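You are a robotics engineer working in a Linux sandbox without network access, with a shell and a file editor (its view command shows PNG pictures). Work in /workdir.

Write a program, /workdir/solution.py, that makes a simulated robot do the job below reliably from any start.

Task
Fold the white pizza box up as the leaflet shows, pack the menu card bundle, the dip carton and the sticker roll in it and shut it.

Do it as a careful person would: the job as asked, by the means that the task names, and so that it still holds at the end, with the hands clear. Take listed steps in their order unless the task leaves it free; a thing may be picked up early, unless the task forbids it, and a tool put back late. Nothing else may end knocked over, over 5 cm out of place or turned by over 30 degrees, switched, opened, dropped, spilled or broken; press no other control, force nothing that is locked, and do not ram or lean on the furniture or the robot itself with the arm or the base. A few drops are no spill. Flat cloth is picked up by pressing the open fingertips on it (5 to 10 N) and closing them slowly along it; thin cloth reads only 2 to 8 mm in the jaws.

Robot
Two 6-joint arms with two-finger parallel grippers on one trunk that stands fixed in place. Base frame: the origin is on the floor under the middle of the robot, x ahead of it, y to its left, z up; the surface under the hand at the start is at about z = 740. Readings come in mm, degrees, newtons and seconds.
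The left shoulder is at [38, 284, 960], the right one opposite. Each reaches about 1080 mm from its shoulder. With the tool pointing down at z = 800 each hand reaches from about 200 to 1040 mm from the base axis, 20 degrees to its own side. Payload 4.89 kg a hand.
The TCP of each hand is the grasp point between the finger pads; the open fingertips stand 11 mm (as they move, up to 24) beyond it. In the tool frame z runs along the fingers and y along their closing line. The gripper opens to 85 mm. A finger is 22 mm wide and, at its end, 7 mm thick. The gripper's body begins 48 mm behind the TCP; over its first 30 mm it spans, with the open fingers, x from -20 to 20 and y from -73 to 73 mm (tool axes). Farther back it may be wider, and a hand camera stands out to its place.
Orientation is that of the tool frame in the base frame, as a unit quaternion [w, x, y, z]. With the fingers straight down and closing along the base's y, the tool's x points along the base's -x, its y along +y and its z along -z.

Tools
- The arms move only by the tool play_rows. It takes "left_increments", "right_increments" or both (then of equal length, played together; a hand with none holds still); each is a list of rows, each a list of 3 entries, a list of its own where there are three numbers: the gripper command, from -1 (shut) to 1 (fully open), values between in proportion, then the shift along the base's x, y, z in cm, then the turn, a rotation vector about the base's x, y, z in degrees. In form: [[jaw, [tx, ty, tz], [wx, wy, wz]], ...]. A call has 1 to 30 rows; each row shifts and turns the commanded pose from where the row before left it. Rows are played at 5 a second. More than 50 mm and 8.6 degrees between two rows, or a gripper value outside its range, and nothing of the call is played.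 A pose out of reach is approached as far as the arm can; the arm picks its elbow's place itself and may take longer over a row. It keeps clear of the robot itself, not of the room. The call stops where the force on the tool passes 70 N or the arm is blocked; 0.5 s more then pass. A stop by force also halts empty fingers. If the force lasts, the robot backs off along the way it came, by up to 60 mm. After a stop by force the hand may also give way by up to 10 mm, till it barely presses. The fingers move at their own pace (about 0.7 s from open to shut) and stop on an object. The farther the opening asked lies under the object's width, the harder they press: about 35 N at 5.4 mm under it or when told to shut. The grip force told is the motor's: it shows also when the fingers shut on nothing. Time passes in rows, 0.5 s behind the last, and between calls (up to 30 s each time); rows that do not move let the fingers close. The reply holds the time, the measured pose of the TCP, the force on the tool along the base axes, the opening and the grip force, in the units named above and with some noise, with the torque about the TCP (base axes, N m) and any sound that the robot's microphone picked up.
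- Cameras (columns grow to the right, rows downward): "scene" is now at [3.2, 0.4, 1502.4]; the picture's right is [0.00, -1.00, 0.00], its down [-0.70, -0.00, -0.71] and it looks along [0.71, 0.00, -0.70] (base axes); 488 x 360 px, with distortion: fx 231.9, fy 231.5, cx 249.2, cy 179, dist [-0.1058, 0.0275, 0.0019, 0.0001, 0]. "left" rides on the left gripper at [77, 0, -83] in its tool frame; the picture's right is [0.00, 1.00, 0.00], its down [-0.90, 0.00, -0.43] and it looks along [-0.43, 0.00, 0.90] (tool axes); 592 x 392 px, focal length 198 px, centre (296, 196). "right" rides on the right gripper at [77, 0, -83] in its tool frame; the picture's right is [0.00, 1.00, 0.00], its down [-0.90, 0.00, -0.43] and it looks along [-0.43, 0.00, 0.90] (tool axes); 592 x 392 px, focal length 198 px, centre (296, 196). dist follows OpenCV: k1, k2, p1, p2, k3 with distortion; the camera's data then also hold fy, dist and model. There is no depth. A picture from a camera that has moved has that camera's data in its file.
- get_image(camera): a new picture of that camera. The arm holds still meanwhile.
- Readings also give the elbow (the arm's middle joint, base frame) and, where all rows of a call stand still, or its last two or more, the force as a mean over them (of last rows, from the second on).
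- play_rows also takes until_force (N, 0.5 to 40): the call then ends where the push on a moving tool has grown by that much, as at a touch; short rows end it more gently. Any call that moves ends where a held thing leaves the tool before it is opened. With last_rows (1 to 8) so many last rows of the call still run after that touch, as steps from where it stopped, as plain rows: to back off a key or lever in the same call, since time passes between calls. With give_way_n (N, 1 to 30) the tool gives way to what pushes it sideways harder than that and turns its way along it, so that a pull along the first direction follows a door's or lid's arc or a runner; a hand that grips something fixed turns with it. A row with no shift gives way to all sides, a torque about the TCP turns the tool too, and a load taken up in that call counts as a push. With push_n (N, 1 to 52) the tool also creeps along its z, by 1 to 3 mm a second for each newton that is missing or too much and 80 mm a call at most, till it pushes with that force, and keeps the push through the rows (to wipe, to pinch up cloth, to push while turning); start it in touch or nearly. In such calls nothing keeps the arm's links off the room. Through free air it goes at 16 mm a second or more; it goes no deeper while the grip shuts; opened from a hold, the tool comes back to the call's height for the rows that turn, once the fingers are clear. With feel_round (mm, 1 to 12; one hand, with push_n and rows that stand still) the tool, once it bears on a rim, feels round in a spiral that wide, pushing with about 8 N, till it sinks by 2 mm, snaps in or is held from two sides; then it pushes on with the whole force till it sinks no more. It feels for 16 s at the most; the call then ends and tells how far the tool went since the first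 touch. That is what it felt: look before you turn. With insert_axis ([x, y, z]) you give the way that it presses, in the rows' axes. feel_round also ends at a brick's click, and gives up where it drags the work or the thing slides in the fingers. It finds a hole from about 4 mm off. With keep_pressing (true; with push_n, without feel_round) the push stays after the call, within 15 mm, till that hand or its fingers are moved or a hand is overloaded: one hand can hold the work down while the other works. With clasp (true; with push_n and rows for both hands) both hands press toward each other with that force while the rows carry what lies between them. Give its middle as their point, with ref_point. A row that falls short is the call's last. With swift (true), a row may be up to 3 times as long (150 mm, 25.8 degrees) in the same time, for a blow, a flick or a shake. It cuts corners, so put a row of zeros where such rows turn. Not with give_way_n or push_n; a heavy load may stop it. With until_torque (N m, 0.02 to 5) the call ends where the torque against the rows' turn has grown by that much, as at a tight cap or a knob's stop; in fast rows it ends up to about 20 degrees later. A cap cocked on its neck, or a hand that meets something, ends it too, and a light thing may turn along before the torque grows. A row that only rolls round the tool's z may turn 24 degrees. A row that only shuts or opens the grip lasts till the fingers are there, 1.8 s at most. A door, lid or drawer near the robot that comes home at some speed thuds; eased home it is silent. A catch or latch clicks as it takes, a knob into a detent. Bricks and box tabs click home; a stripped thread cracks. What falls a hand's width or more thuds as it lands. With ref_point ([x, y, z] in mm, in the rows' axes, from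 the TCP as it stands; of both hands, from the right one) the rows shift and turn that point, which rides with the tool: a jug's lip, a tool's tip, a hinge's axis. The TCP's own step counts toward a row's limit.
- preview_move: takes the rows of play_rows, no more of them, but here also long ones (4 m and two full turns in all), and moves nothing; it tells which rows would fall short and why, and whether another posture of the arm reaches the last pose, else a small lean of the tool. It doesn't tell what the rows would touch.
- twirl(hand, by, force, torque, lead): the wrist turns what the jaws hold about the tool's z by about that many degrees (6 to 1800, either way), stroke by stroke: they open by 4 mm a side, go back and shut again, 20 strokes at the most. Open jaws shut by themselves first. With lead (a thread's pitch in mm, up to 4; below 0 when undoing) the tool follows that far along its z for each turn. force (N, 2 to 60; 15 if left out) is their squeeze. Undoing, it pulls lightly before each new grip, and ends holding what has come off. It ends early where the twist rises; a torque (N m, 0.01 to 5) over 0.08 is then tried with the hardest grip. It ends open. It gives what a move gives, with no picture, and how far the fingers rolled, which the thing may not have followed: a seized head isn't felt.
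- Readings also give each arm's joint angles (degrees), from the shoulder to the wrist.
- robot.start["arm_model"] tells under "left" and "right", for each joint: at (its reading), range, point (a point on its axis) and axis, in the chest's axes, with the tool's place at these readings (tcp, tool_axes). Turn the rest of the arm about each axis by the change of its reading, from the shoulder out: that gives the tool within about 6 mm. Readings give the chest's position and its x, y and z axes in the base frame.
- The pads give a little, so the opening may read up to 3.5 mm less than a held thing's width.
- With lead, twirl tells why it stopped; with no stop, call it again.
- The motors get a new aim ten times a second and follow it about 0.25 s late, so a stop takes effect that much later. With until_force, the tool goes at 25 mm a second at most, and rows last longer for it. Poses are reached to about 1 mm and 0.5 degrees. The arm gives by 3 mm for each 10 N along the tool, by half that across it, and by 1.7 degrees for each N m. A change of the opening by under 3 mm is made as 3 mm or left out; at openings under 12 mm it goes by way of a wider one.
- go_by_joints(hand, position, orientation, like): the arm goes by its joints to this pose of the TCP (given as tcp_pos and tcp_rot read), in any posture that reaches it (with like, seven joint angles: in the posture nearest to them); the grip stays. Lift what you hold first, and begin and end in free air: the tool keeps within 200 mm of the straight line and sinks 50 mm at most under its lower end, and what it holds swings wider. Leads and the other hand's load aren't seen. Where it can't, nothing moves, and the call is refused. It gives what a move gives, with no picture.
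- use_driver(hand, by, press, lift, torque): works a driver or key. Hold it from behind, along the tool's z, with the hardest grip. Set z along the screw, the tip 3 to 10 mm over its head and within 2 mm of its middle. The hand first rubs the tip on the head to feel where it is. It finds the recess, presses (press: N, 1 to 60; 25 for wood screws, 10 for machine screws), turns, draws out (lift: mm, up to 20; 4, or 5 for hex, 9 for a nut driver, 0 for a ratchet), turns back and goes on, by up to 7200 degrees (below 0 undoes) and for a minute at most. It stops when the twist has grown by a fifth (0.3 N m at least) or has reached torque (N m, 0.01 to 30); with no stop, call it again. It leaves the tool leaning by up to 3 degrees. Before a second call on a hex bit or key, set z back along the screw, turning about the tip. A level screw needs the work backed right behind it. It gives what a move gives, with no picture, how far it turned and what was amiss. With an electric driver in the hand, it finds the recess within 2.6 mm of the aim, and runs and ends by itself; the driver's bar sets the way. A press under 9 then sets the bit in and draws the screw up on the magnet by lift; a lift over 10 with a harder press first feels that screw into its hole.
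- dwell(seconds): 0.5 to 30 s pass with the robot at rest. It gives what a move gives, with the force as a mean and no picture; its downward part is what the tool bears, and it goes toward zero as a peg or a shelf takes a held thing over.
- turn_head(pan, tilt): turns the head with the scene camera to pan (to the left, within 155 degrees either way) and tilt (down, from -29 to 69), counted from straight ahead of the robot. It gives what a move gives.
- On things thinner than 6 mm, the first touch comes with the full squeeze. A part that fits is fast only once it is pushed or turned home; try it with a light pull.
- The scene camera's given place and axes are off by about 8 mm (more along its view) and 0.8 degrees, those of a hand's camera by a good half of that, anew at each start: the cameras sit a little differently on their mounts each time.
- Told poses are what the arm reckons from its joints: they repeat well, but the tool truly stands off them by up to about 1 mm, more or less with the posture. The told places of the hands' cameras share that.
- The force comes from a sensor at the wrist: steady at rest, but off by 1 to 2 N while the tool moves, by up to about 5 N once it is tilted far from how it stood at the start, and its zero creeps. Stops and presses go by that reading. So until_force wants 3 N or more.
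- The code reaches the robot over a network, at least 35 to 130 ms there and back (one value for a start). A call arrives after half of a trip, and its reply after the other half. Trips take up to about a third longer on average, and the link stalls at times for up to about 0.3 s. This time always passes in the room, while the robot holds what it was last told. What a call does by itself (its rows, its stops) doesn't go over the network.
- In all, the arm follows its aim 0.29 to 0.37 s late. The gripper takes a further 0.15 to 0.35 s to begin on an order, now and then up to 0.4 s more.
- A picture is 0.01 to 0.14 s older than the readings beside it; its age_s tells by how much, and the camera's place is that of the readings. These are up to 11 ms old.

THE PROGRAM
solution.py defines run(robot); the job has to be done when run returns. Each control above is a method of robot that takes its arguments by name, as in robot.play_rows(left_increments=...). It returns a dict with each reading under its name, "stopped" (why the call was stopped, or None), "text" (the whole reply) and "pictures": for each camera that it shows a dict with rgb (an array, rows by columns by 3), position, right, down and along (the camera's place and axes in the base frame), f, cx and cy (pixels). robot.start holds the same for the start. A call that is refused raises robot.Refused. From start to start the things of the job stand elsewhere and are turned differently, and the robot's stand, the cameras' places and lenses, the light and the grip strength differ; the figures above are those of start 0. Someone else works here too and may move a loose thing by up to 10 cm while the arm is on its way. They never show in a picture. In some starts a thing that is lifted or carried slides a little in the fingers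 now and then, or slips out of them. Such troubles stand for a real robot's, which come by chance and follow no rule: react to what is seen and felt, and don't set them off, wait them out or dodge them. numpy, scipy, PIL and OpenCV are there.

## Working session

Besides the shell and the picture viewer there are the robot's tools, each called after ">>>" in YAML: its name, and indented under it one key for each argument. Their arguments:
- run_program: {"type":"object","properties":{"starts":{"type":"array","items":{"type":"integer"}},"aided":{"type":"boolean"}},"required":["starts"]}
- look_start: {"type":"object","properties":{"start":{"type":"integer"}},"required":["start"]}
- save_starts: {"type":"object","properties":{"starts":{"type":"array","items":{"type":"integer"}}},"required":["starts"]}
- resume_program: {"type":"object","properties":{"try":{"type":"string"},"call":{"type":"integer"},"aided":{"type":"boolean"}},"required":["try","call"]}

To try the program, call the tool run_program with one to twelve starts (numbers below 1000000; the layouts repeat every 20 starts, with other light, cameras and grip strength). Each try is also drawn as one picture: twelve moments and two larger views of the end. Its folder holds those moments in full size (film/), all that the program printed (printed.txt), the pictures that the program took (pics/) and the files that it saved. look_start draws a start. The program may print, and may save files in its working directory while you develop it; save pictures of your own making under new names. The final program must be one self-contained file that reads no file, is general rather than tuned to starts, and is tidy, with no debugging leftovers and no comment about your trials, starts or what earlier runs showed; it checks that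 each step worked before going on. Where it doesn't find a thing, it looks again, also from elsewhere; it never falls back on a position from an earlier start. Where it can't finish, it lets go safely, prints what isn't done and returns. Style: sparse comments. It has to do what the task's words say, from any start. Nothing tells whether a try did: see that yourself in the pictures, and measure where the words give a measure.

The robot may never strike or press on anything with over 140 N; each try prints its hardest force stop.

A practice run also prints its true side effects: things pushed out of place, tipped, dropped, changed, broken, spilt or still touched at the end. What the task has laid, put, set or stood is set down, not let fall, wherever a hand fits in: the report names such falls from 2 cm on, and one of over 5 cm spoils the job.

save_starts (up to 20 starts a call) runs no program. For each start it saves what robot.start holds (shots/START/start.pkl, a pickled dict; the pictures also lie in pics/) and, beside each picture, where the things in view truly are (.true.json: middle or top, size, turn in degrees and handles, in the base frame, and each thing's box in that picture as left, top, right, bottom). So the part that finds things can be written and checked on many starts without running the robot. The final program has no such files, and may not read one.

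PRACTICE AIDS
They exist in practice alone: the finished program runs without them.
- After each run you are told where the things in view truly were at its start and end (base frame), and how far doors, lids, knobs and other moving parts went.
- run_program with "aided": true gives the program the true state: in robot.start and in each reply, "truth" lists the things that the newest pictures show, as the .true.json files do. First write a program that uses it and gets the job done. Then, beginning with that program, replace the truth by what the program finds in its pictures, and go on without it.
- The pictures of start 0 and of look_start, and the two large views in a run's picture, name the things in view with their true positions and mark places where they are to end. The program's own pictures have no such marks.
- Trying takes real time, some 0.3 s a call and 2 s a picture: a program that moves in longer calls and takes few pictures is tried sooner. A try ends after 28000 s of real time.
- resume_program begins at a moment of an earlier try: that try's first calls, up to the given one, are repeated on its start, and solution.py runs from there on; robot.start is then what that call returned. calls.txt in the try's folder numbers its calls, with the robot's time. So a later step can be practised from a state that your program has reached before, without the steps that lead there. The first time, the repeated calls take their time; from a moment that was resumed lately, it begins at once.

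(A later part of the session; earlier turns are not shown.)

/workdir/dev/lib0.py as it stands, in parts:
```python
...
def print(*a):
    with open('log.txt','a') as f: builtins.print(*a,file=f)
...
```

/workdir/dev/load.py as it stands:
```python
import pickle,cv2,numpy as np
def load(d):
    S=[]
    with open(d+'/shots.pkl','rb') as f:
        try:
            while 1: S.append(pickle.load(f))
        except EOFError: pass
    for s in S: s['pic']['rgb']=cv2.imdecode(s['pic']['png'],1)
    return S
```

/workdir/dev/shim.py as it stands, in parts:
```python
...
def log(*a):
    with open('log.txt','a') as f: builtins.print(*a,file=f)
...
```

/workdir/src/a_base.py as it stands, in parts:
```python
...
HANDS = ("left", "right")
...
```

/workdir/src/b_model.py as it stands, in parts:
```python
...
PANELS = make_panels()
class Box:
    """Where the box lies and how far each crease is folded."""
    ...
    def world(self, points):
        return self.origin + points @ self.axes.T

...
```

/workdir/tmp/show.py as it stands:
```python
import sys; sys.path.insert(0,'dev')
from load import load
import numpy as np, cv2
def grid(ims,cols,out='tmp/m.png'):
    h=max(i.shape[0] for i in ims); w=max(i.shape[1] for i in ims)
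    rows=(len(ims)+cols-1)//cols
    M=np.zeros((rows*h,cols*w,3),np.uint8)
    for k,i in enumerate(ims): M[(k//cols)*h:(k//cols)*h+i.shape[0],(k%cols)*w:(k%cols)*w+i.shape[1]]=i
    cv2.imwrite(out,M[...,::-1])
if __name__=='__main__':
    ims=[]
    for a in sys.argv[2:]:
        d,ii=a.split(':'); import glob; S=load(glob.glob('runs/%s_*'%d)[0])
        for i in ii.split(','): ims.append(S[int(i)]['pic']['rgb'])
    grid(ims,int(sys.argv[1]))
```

View /workdir/tmp/m.png

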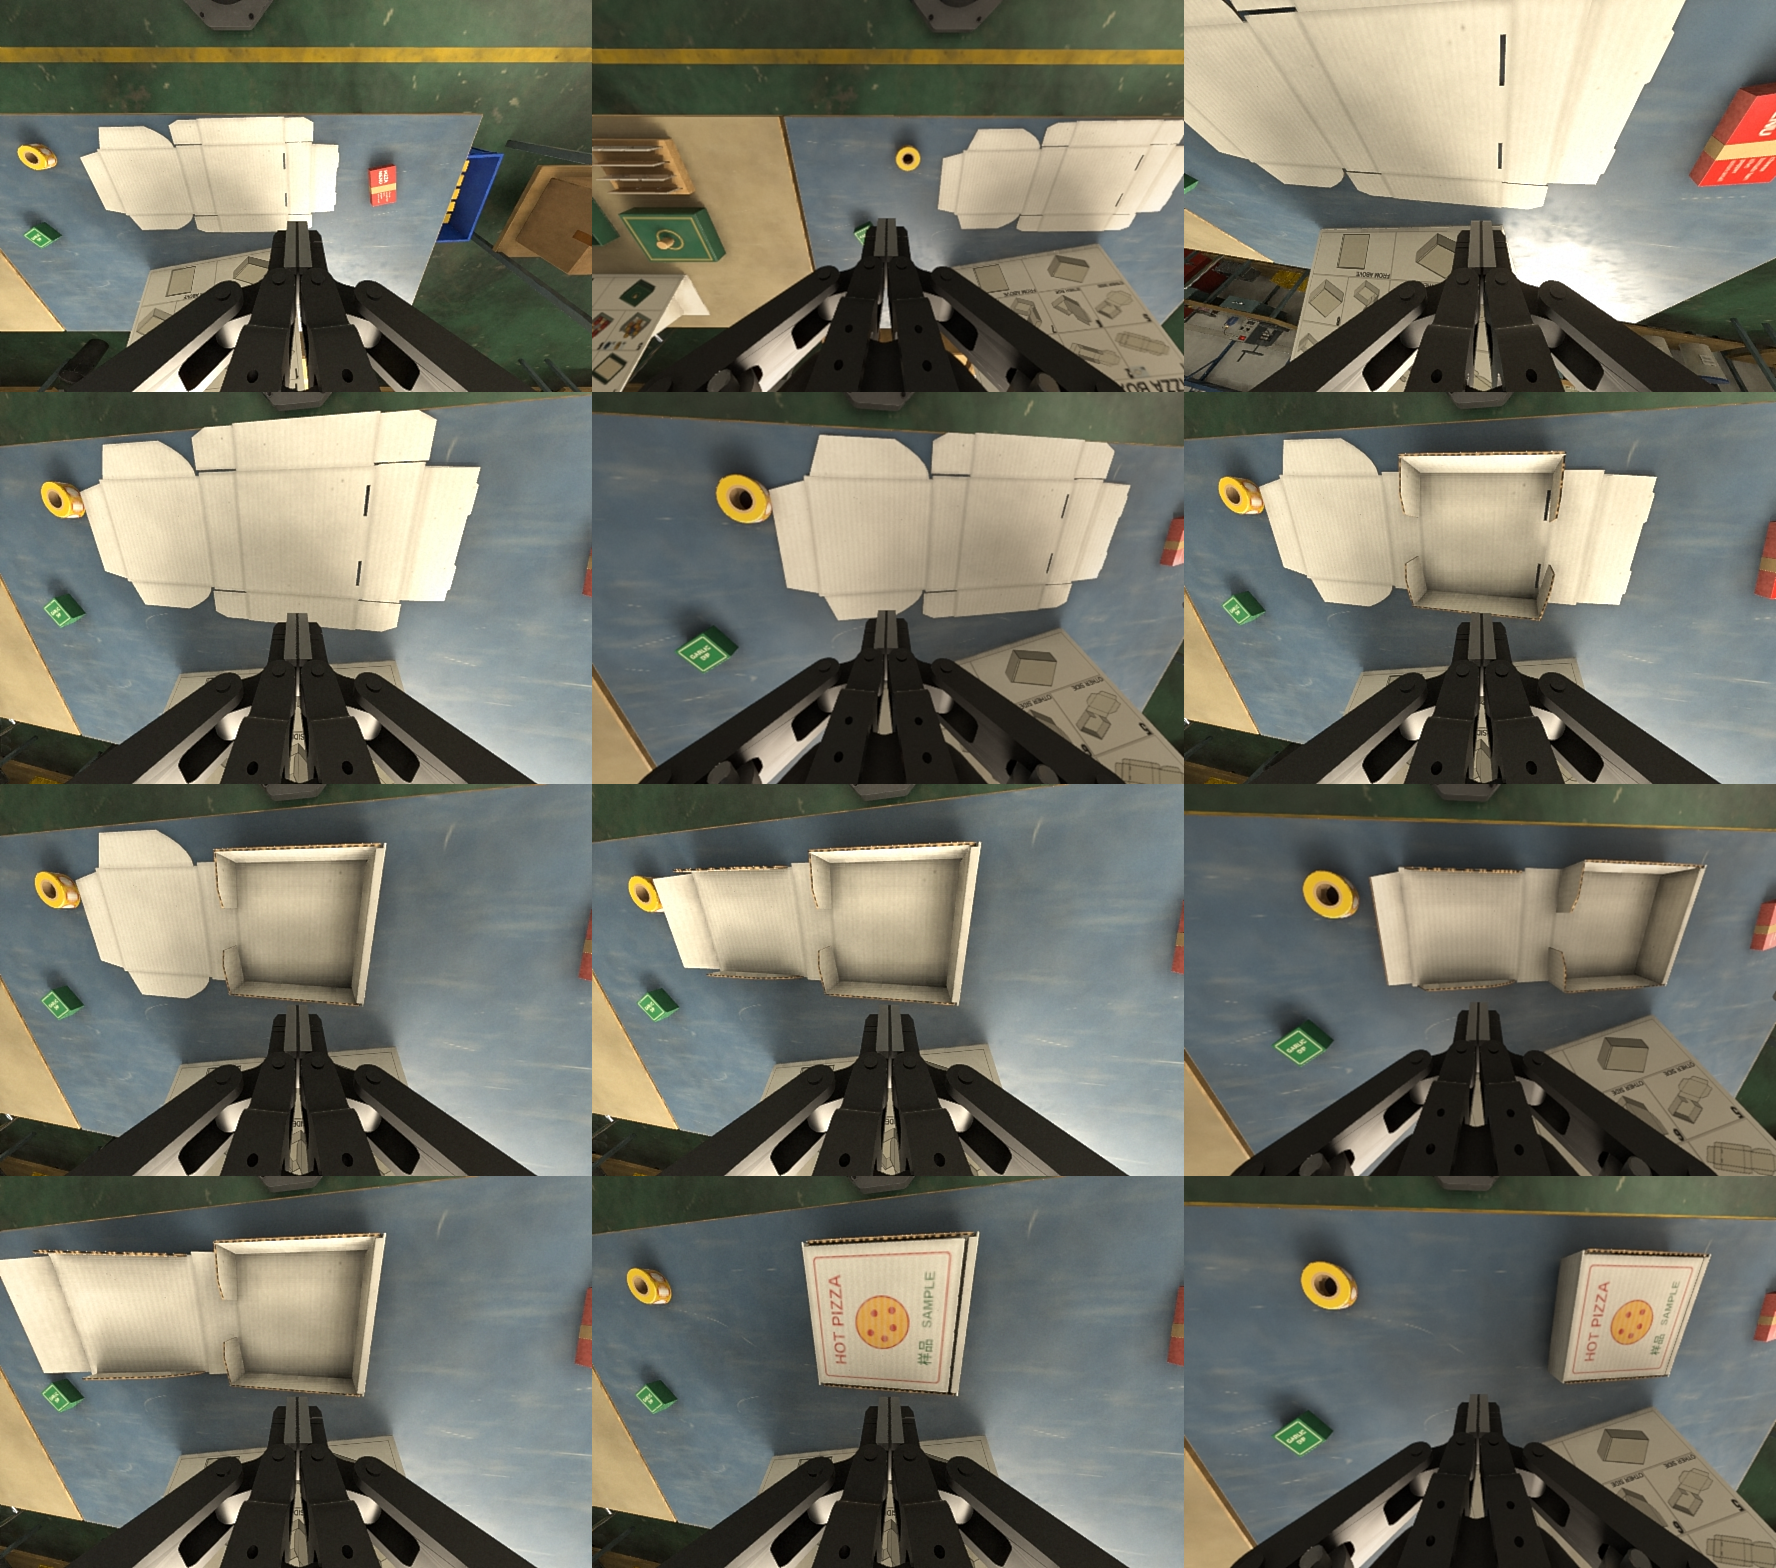

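```bash
cd /workdir && cat > tmp/ortho.py <<'E'
import sys; sys.path.insert(0,'dev'); sys.path.insert(0,'tmp')
from load import load
from show import grid
exec(open('src/a_base.py').read()); exec(open('src/b_model.py').read())
def proj(p,P):
    d=P-np.array(p['position']); z=d@np.array(p['along'])
    return np.stack([p['cx']+p['f']*(d@np.array(p['right']))/z,p['cy']+p['f']*(d@np.array(p['down']))/z],-1)
S=load('runs/044_start9')
print({k:v for k,v in S[0]['pic'].items() if k not in('rgb','png')})
ims=[]
for i in (12,9):
    s=S[i]; box=Box(*s['pose']); k=2.6
    yy,xx=np.meshgrid(np.arange(-225,380,1/k),np.arange(-155,155,1/k))
    uv=proj(s['pic'],box.world(np.stack([xx,yy,0*xx+3],-1))).astype(np.float32)
    im=cv2.remap(s['pic']['rgb'],uv[...,0],uv[...,1],cv2.INTER_CUBIC)
    for n,(par,o) in PANELS.items():
        cv2.polylines(im,[np.round(np.stack([(o[:,1]+225)*k,(o[:,0]+155)*k],-1)).astype(np.int32)],True,(255,0,0),1)
    ims.append(im)
grid(ims,1)
E
python tmp/ortho.py
```

```text
{'position': array([ 522.7,  299.7, 1183. ]), 'right': array([-0.0013,  1.    , -0.0033]), 'down': array([0.9045, 0.0025, 0.4265]), 'along': array([ 0.4265, -0.0024, -0.9045]), 'f': 198.1, 'cx': 296.0, 'cy': 196.0, 'age_s': 0.107}
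```

View /workdir/tmp/m.png

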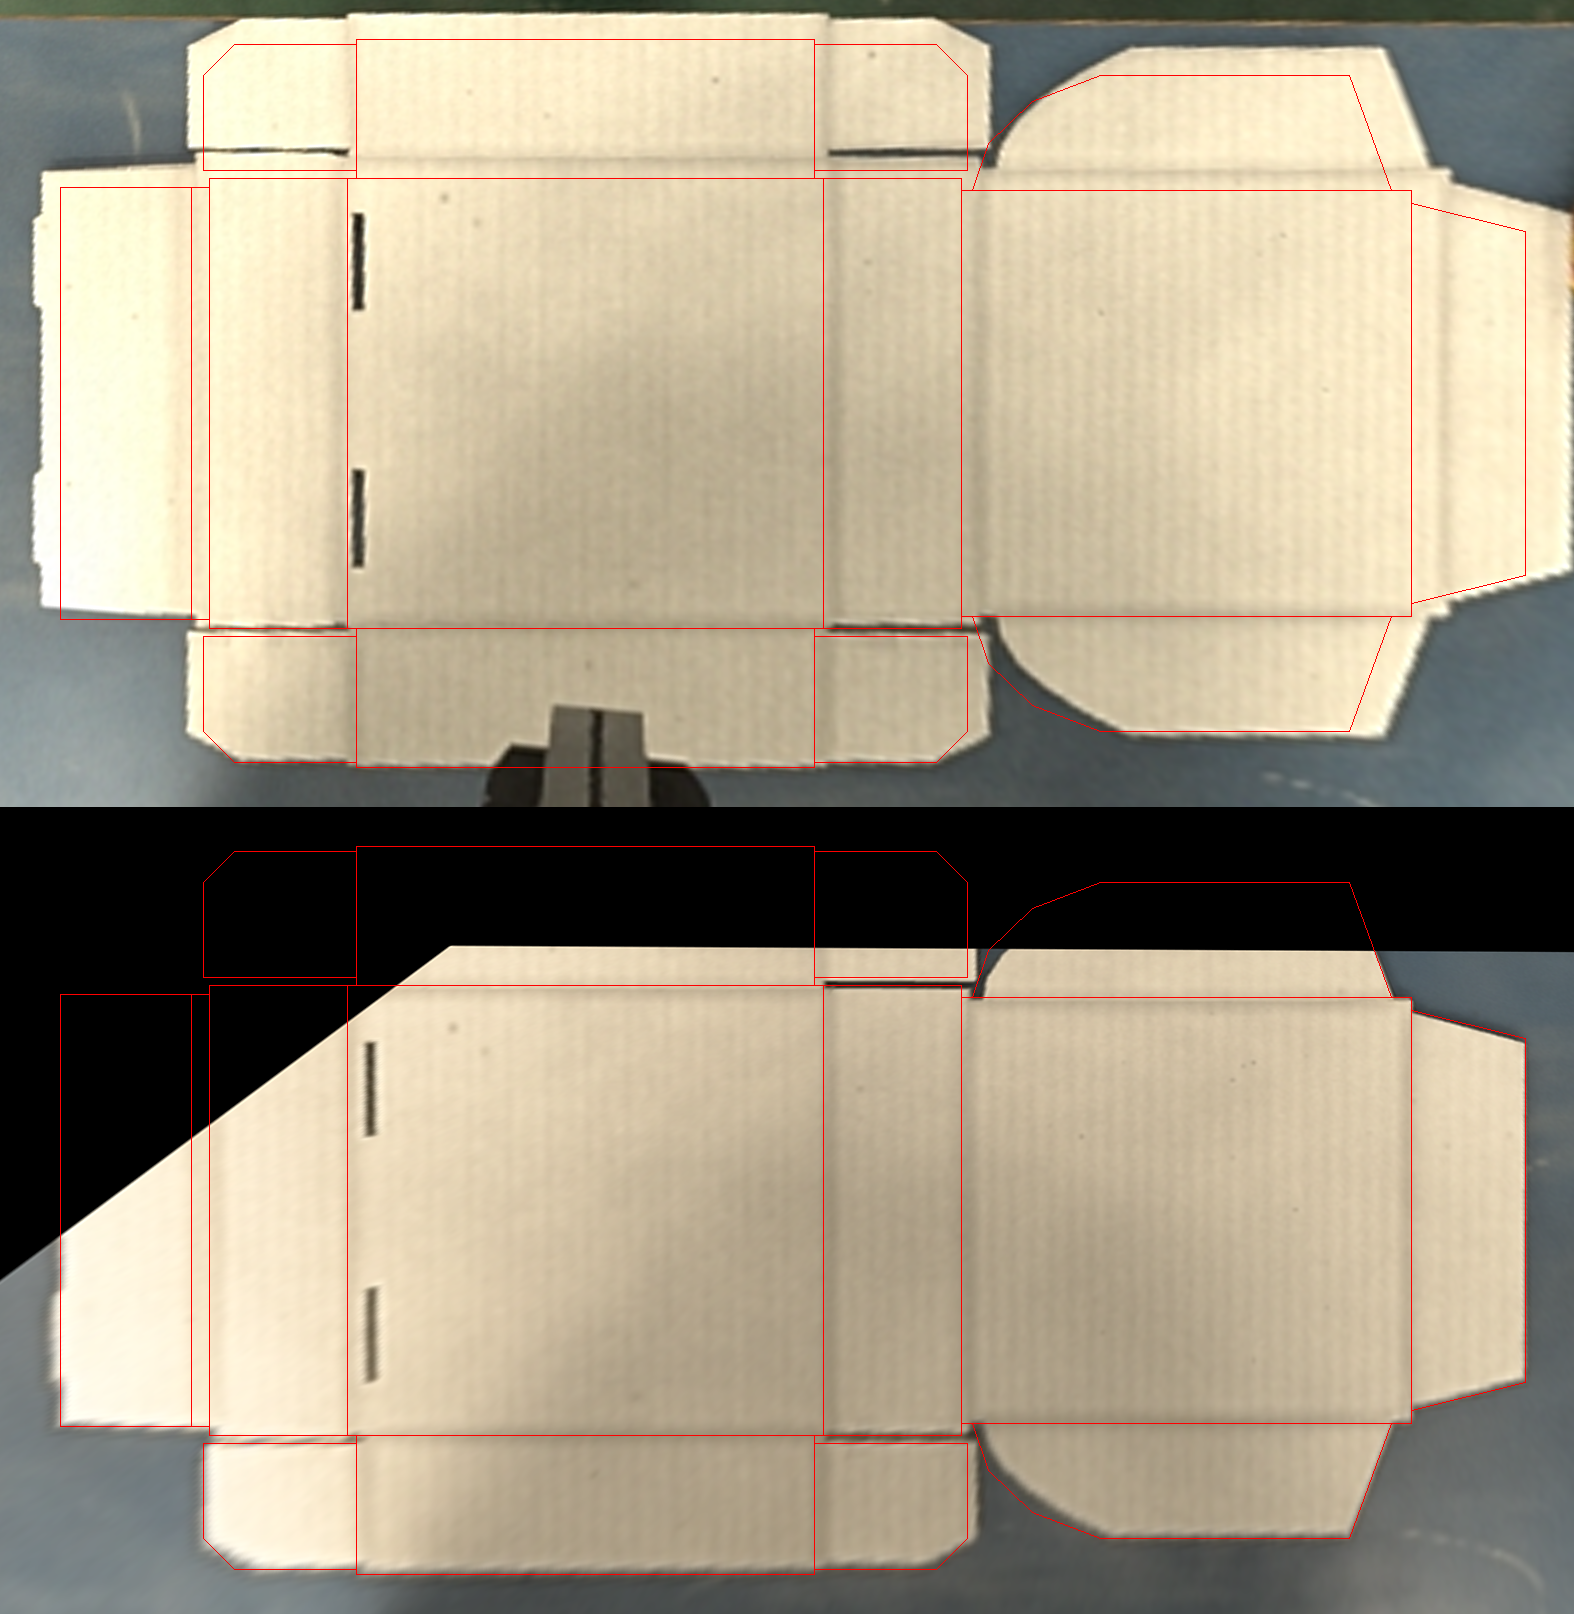

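>>> save_starts:
  starts: [20,21,22,23,24,25,26,27,28,29,30,31,32,33,34,35,36,37,38,39]

```text
shots/20: start.pkl, pics/000_scene.true.json, pics/000_right.true.json, pics/000_left.true.json
shots/21: start.pkl, pics/000_scene.true.json, pics/000_right.true.json, pics/000_left.true.json
shots/22: start.pkl, pics/000_scene.true.json, pics/000_right.true.json, pics/000_left.true.json
shots/23: start.pkl, pics/000_scene.true.json, pics/000_right.true.json, pics/000_left.true.json
shots/24: start.pkl, pics/000_scene.true.json, pics/000_right.true.json, pics/000_left.true.json
shots/25: start.pkl, pics/000_scene.true.json, pics/000_right.true.json, pics/000_left.true.json
shots/26: start.pkl, pics/000_scene.true.json, pics/000_right.true.json, pics/000_left.true.json
shots/27: start.pkl, pics/000_scene.true.json, pics/000_right.true.json, pics/000_left.true.json
shots/28: start.pkl, pics/000_scene.true.json, pics/000_right.true.json, pics/000_left.true.json
shots/29: start.pkl, pics/000_scene.true.json, pics/000_right.true.json, pics/000_left.true.json
shots/30: start.pkl, pics/000_scene.true.json, pics/000_right.true.json, pics/000_left.true.json
shots/31: start.pkl, pics/000_scene.true.json, pics/000_right.true.json, pics/000_left.true.json
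shots/32: start.pkl, pics/000_scene.true.json, pics/000_right.true.json, pics/000_left.true.json
shots/33: start.pkl, pics/000_scene.true.json, pics/000_right.true.json, pics/000_left.true.json
shots/34: start.pkl, pics/000_scene.true.json, pics/000_right.true.json, pics/000_left.true.json
shots/35: start.pkl, pics/000_scene.true.json, pics/000_right.true.json, pics/000_left.true.json
shots/36: start.pkl, pics/000_scene.true.json, pics/000_right.true.json, pics/000_left.true.json
shots/37: start.pkl, pics/000_scene.true.json, pics/000_right.true.json, pics/000_left.true.json
shots/38: start.pkl, pics/000_scene.true.json, pics/000_right.true.json, pics/000_left.true.json
shots/39: start.pkl, pics/000_scene.true.json, pics/000_right.true.json, pics/000_left.true.json
```

```bash
cd /workdir && cat tmp/lay.py; grep -n "def truth" -A14 dev/arm.py; cat > tmp/col.py <<'E'
import pickle,json,sys,glob
exec(open('src/a_base.py').read()); exec(open('src/b_model.py').read())
np.set_printoptions(precision=2,suppress=True,linewidth=200)
def proj(p,P):
    d=P-np.array(p['position']); z=d@np.array(p['along'])
    return np.stack([p['cx']+p['f']*(d@np.array(p['right']))/z,p['cy']+p['f']*(d@np.array(p['down']))/z],-1)
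rows=[]
for i in range(40):
    st=pickle.load(open(f'shots/{i}/start.pkl','rb'))
    T={t['name']:t for t in json.load(open(f'shots/{i}/pics/000_scene.true.json'))['things']}
    b=T['white pizza box']; box=Box(*b['centre'][:2],b['yaw'])
    for h in HANDS:
        p=st['pictures'][h]; rgb=p['rgb'].astype(float)
        def samp(P):
            uv=proj(p,box.world(P)).round().astype(int); ok=(uv[:,0]>0)&(uv[:,0]<591)&(uv[:,1]>0)&(uv[:,1]<195)
            return rgb[uv[ok,1],uv[ok,0]]
        g=np.random.rand(3000,3)
        c=samp(g*[150,520,0]+[-75,-190,3])
        if len(c)<200: continue
        P=g*[300,700,0]+[-100,-300,0]; P=P[(abs(P[:,0])>160)|(P[:,1]<-225)|(P[:,1]>380)]
        t=samp(P)
        if len(t)<30: continue
        f=lambda c:np.log((c[:,0]+1)/(c[:,2]+1))
        rows.append([i,p['f'],*np.median(c,0),*np.percentile(f(c),[5,50,95]),*np.median(t,0),*np.percentile(f(t),[10,50,80]),(c.min(1)>250).mean()])
R=np.array(rows); print(len(R)); print(np.percentile(R,[0,10,50,90,100],axis=0))
E
python tmp/col.py
```

```text
import pickle,json,numpy as np,cv2
def ortho(p,res=3,z=740):
    xs=np.arange(1300,250,-res); ys=np.arange(900,-900,-res)
    P=np.stack(np.broadcast_arrays(xs[:,None],ys[None,:],z),-1).astype(float)-np.array(p['position'])
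    c=P@np.array([p['right'],p['down'],p['along']]).T
    x,y=c[...,0]/c[...,2],c[...,1]/c[...,2]
    d=p.get('dist')
    if d is not None:
        r=x*x+y*y; k=1+d[0]*r+d[1]*r*r
        x,y=x*k+2*d[2]*x*y+d[3]*(r+2*x*x),y*k+d[2]*(r+2*y*y)+2*d[3]*x*y
    u=(x*p['f']+p['cx']).astype('f4'); v=(y*p.get('fy',p['f'])+p['cy']).astype('f4'); u[c[...,2]<1]=-9
    return cv2.remap(np.ascontiguousarray(p['rgb'][...,::-1]),u,v,cv2.INTER_LINEAR)
ims=[]
for i in range(20):
    s=pickle.load(open(f'shots/{i}/start.pkl','rb'))
    o=ortho(s['pictures']['scene'],4)
    f=lambda x,y:(int((900-y)/4),int((1300-x)/4))
    for y in (420,-420): cv2.circle(o,f(60,y),925//4,(0,255,255),1)
    cv2.drawMarker(o,f(650,0),(0,0,255),0,8)
    cv2.putText(o,str(i),(5,20),0,.7,(0,255,255),2); ims.append(o)
cv2.imwrite('tmp/m.png',np.vstack([np.hstack(ims[k:k+4]) for k in range(0,20,4)]))
37:def truth(i):
38-    T={}
39-    for c in ('scene','left','right'):
40-        for t in json.load(open(f'/workdir/shots/{i}/pics/000_{c}.true.json'))['things']: T[t['name'].replace('white pizza box ','')]=t
41-    return T
65
[[  0.   198.1  156.   150.   131.    -0.     0.     0.01  67.    76.    64.    -0.42  -0.35  -0.33   0.  ]
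 [  4.   198.1  189.6  184.2  167.6    0.01   0.04   0.05  78.2   91.7  103.2   -0.35  -0.31  -0.27   0.  ]
 [ 20.   198.1  224.   217.   198.     0.07   0.1    0.12  97.   111.   120.    -0.27  -0.21  -0.16   0.  ]
 [ 35.   198.1  250.6  245.6  227.2    0.13   0.16   0.2  116.6  130.6  143.    -0.18  -0.13   0.02   0.02]
 [ 39.   198.1  255.   254.   251.     0.18   0.24   0.26 126.   146.   172.    -0.14   0.01   0.68   0.51]]
```

```bash
cd /workdir && cat > tmp/feat.py <<'E'
import sys,pickle; sys.path.insert(0,'dev'); sys.path.insert(0,'tmp')
from load import load
from show import grid
import numpy as np, cv2
S=load('runs/044_start9'); S2=load('runs/045_start9'); S3=load('runs/040_start8')
pics=[S[14]['pic'],S[28]['pic'],S2[7]['pic'],S3[1]['pic']]
best=[]
for i in range(40):
    st=pickle.load(open(f'shots/{i}/start.pkl','rb'))
    for h in ('left','right'): best.append(((st['pictures'][h]['rgb'].min(2)>250).mean(),i,h,st['pictures'][h]))
best.sort(key=lambda b:-b[0]); print([b[:3] for b in best[:4]]); pics.append(best[0][3])
ims=[]
for p in pics:
    rgb=p['rgb'].astype(np.float32)
    top=rgb[:230].reshape(-1,3); top=top[top[:,2]>60]
    tint=top[:,0]/top[:,2]; lo,hi=np.percentile(tint,[5,25])
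    t=np.median(top[(tint>=lo)&(tint<=hi)],0); print(t)
    n=rgb/t; F=n[...,0]-.5*(n[...,1]+n[...,2]); G=F/(n[...,0]+.3)
    g=lambda a:np.repeat(np.clip(a*255,0,255).astype(np.uint8)[...,None],3,2)
    B=p['rgb'][...,2]; cl=cv2.morphologyEx(B,cv2.MORPH_CLOSE,np.ones((7,7),np.uint8)).astype(np.float32)
    ims+=[p['rgb'],g(.5+(G-.1)*6),g((cl-B)/(cl+10)*1.6)]
grid(ims,3)
E
python tmp/feat.py
```

```text
[(np.float64(0.1264995863210149), 17, 'left'), (np.float64(0.06156060397131826), 36, 'right'), (np.float64(0.03337872311086597), 25, 'right'), (np.float64(0.02980212355212355), 33, 'left')]
[102. 113. 116.]
[ 85.  96. 100.]
[ 85.  96. 101.]
[100. 113. 123.]
[104. 129. 158.]
```

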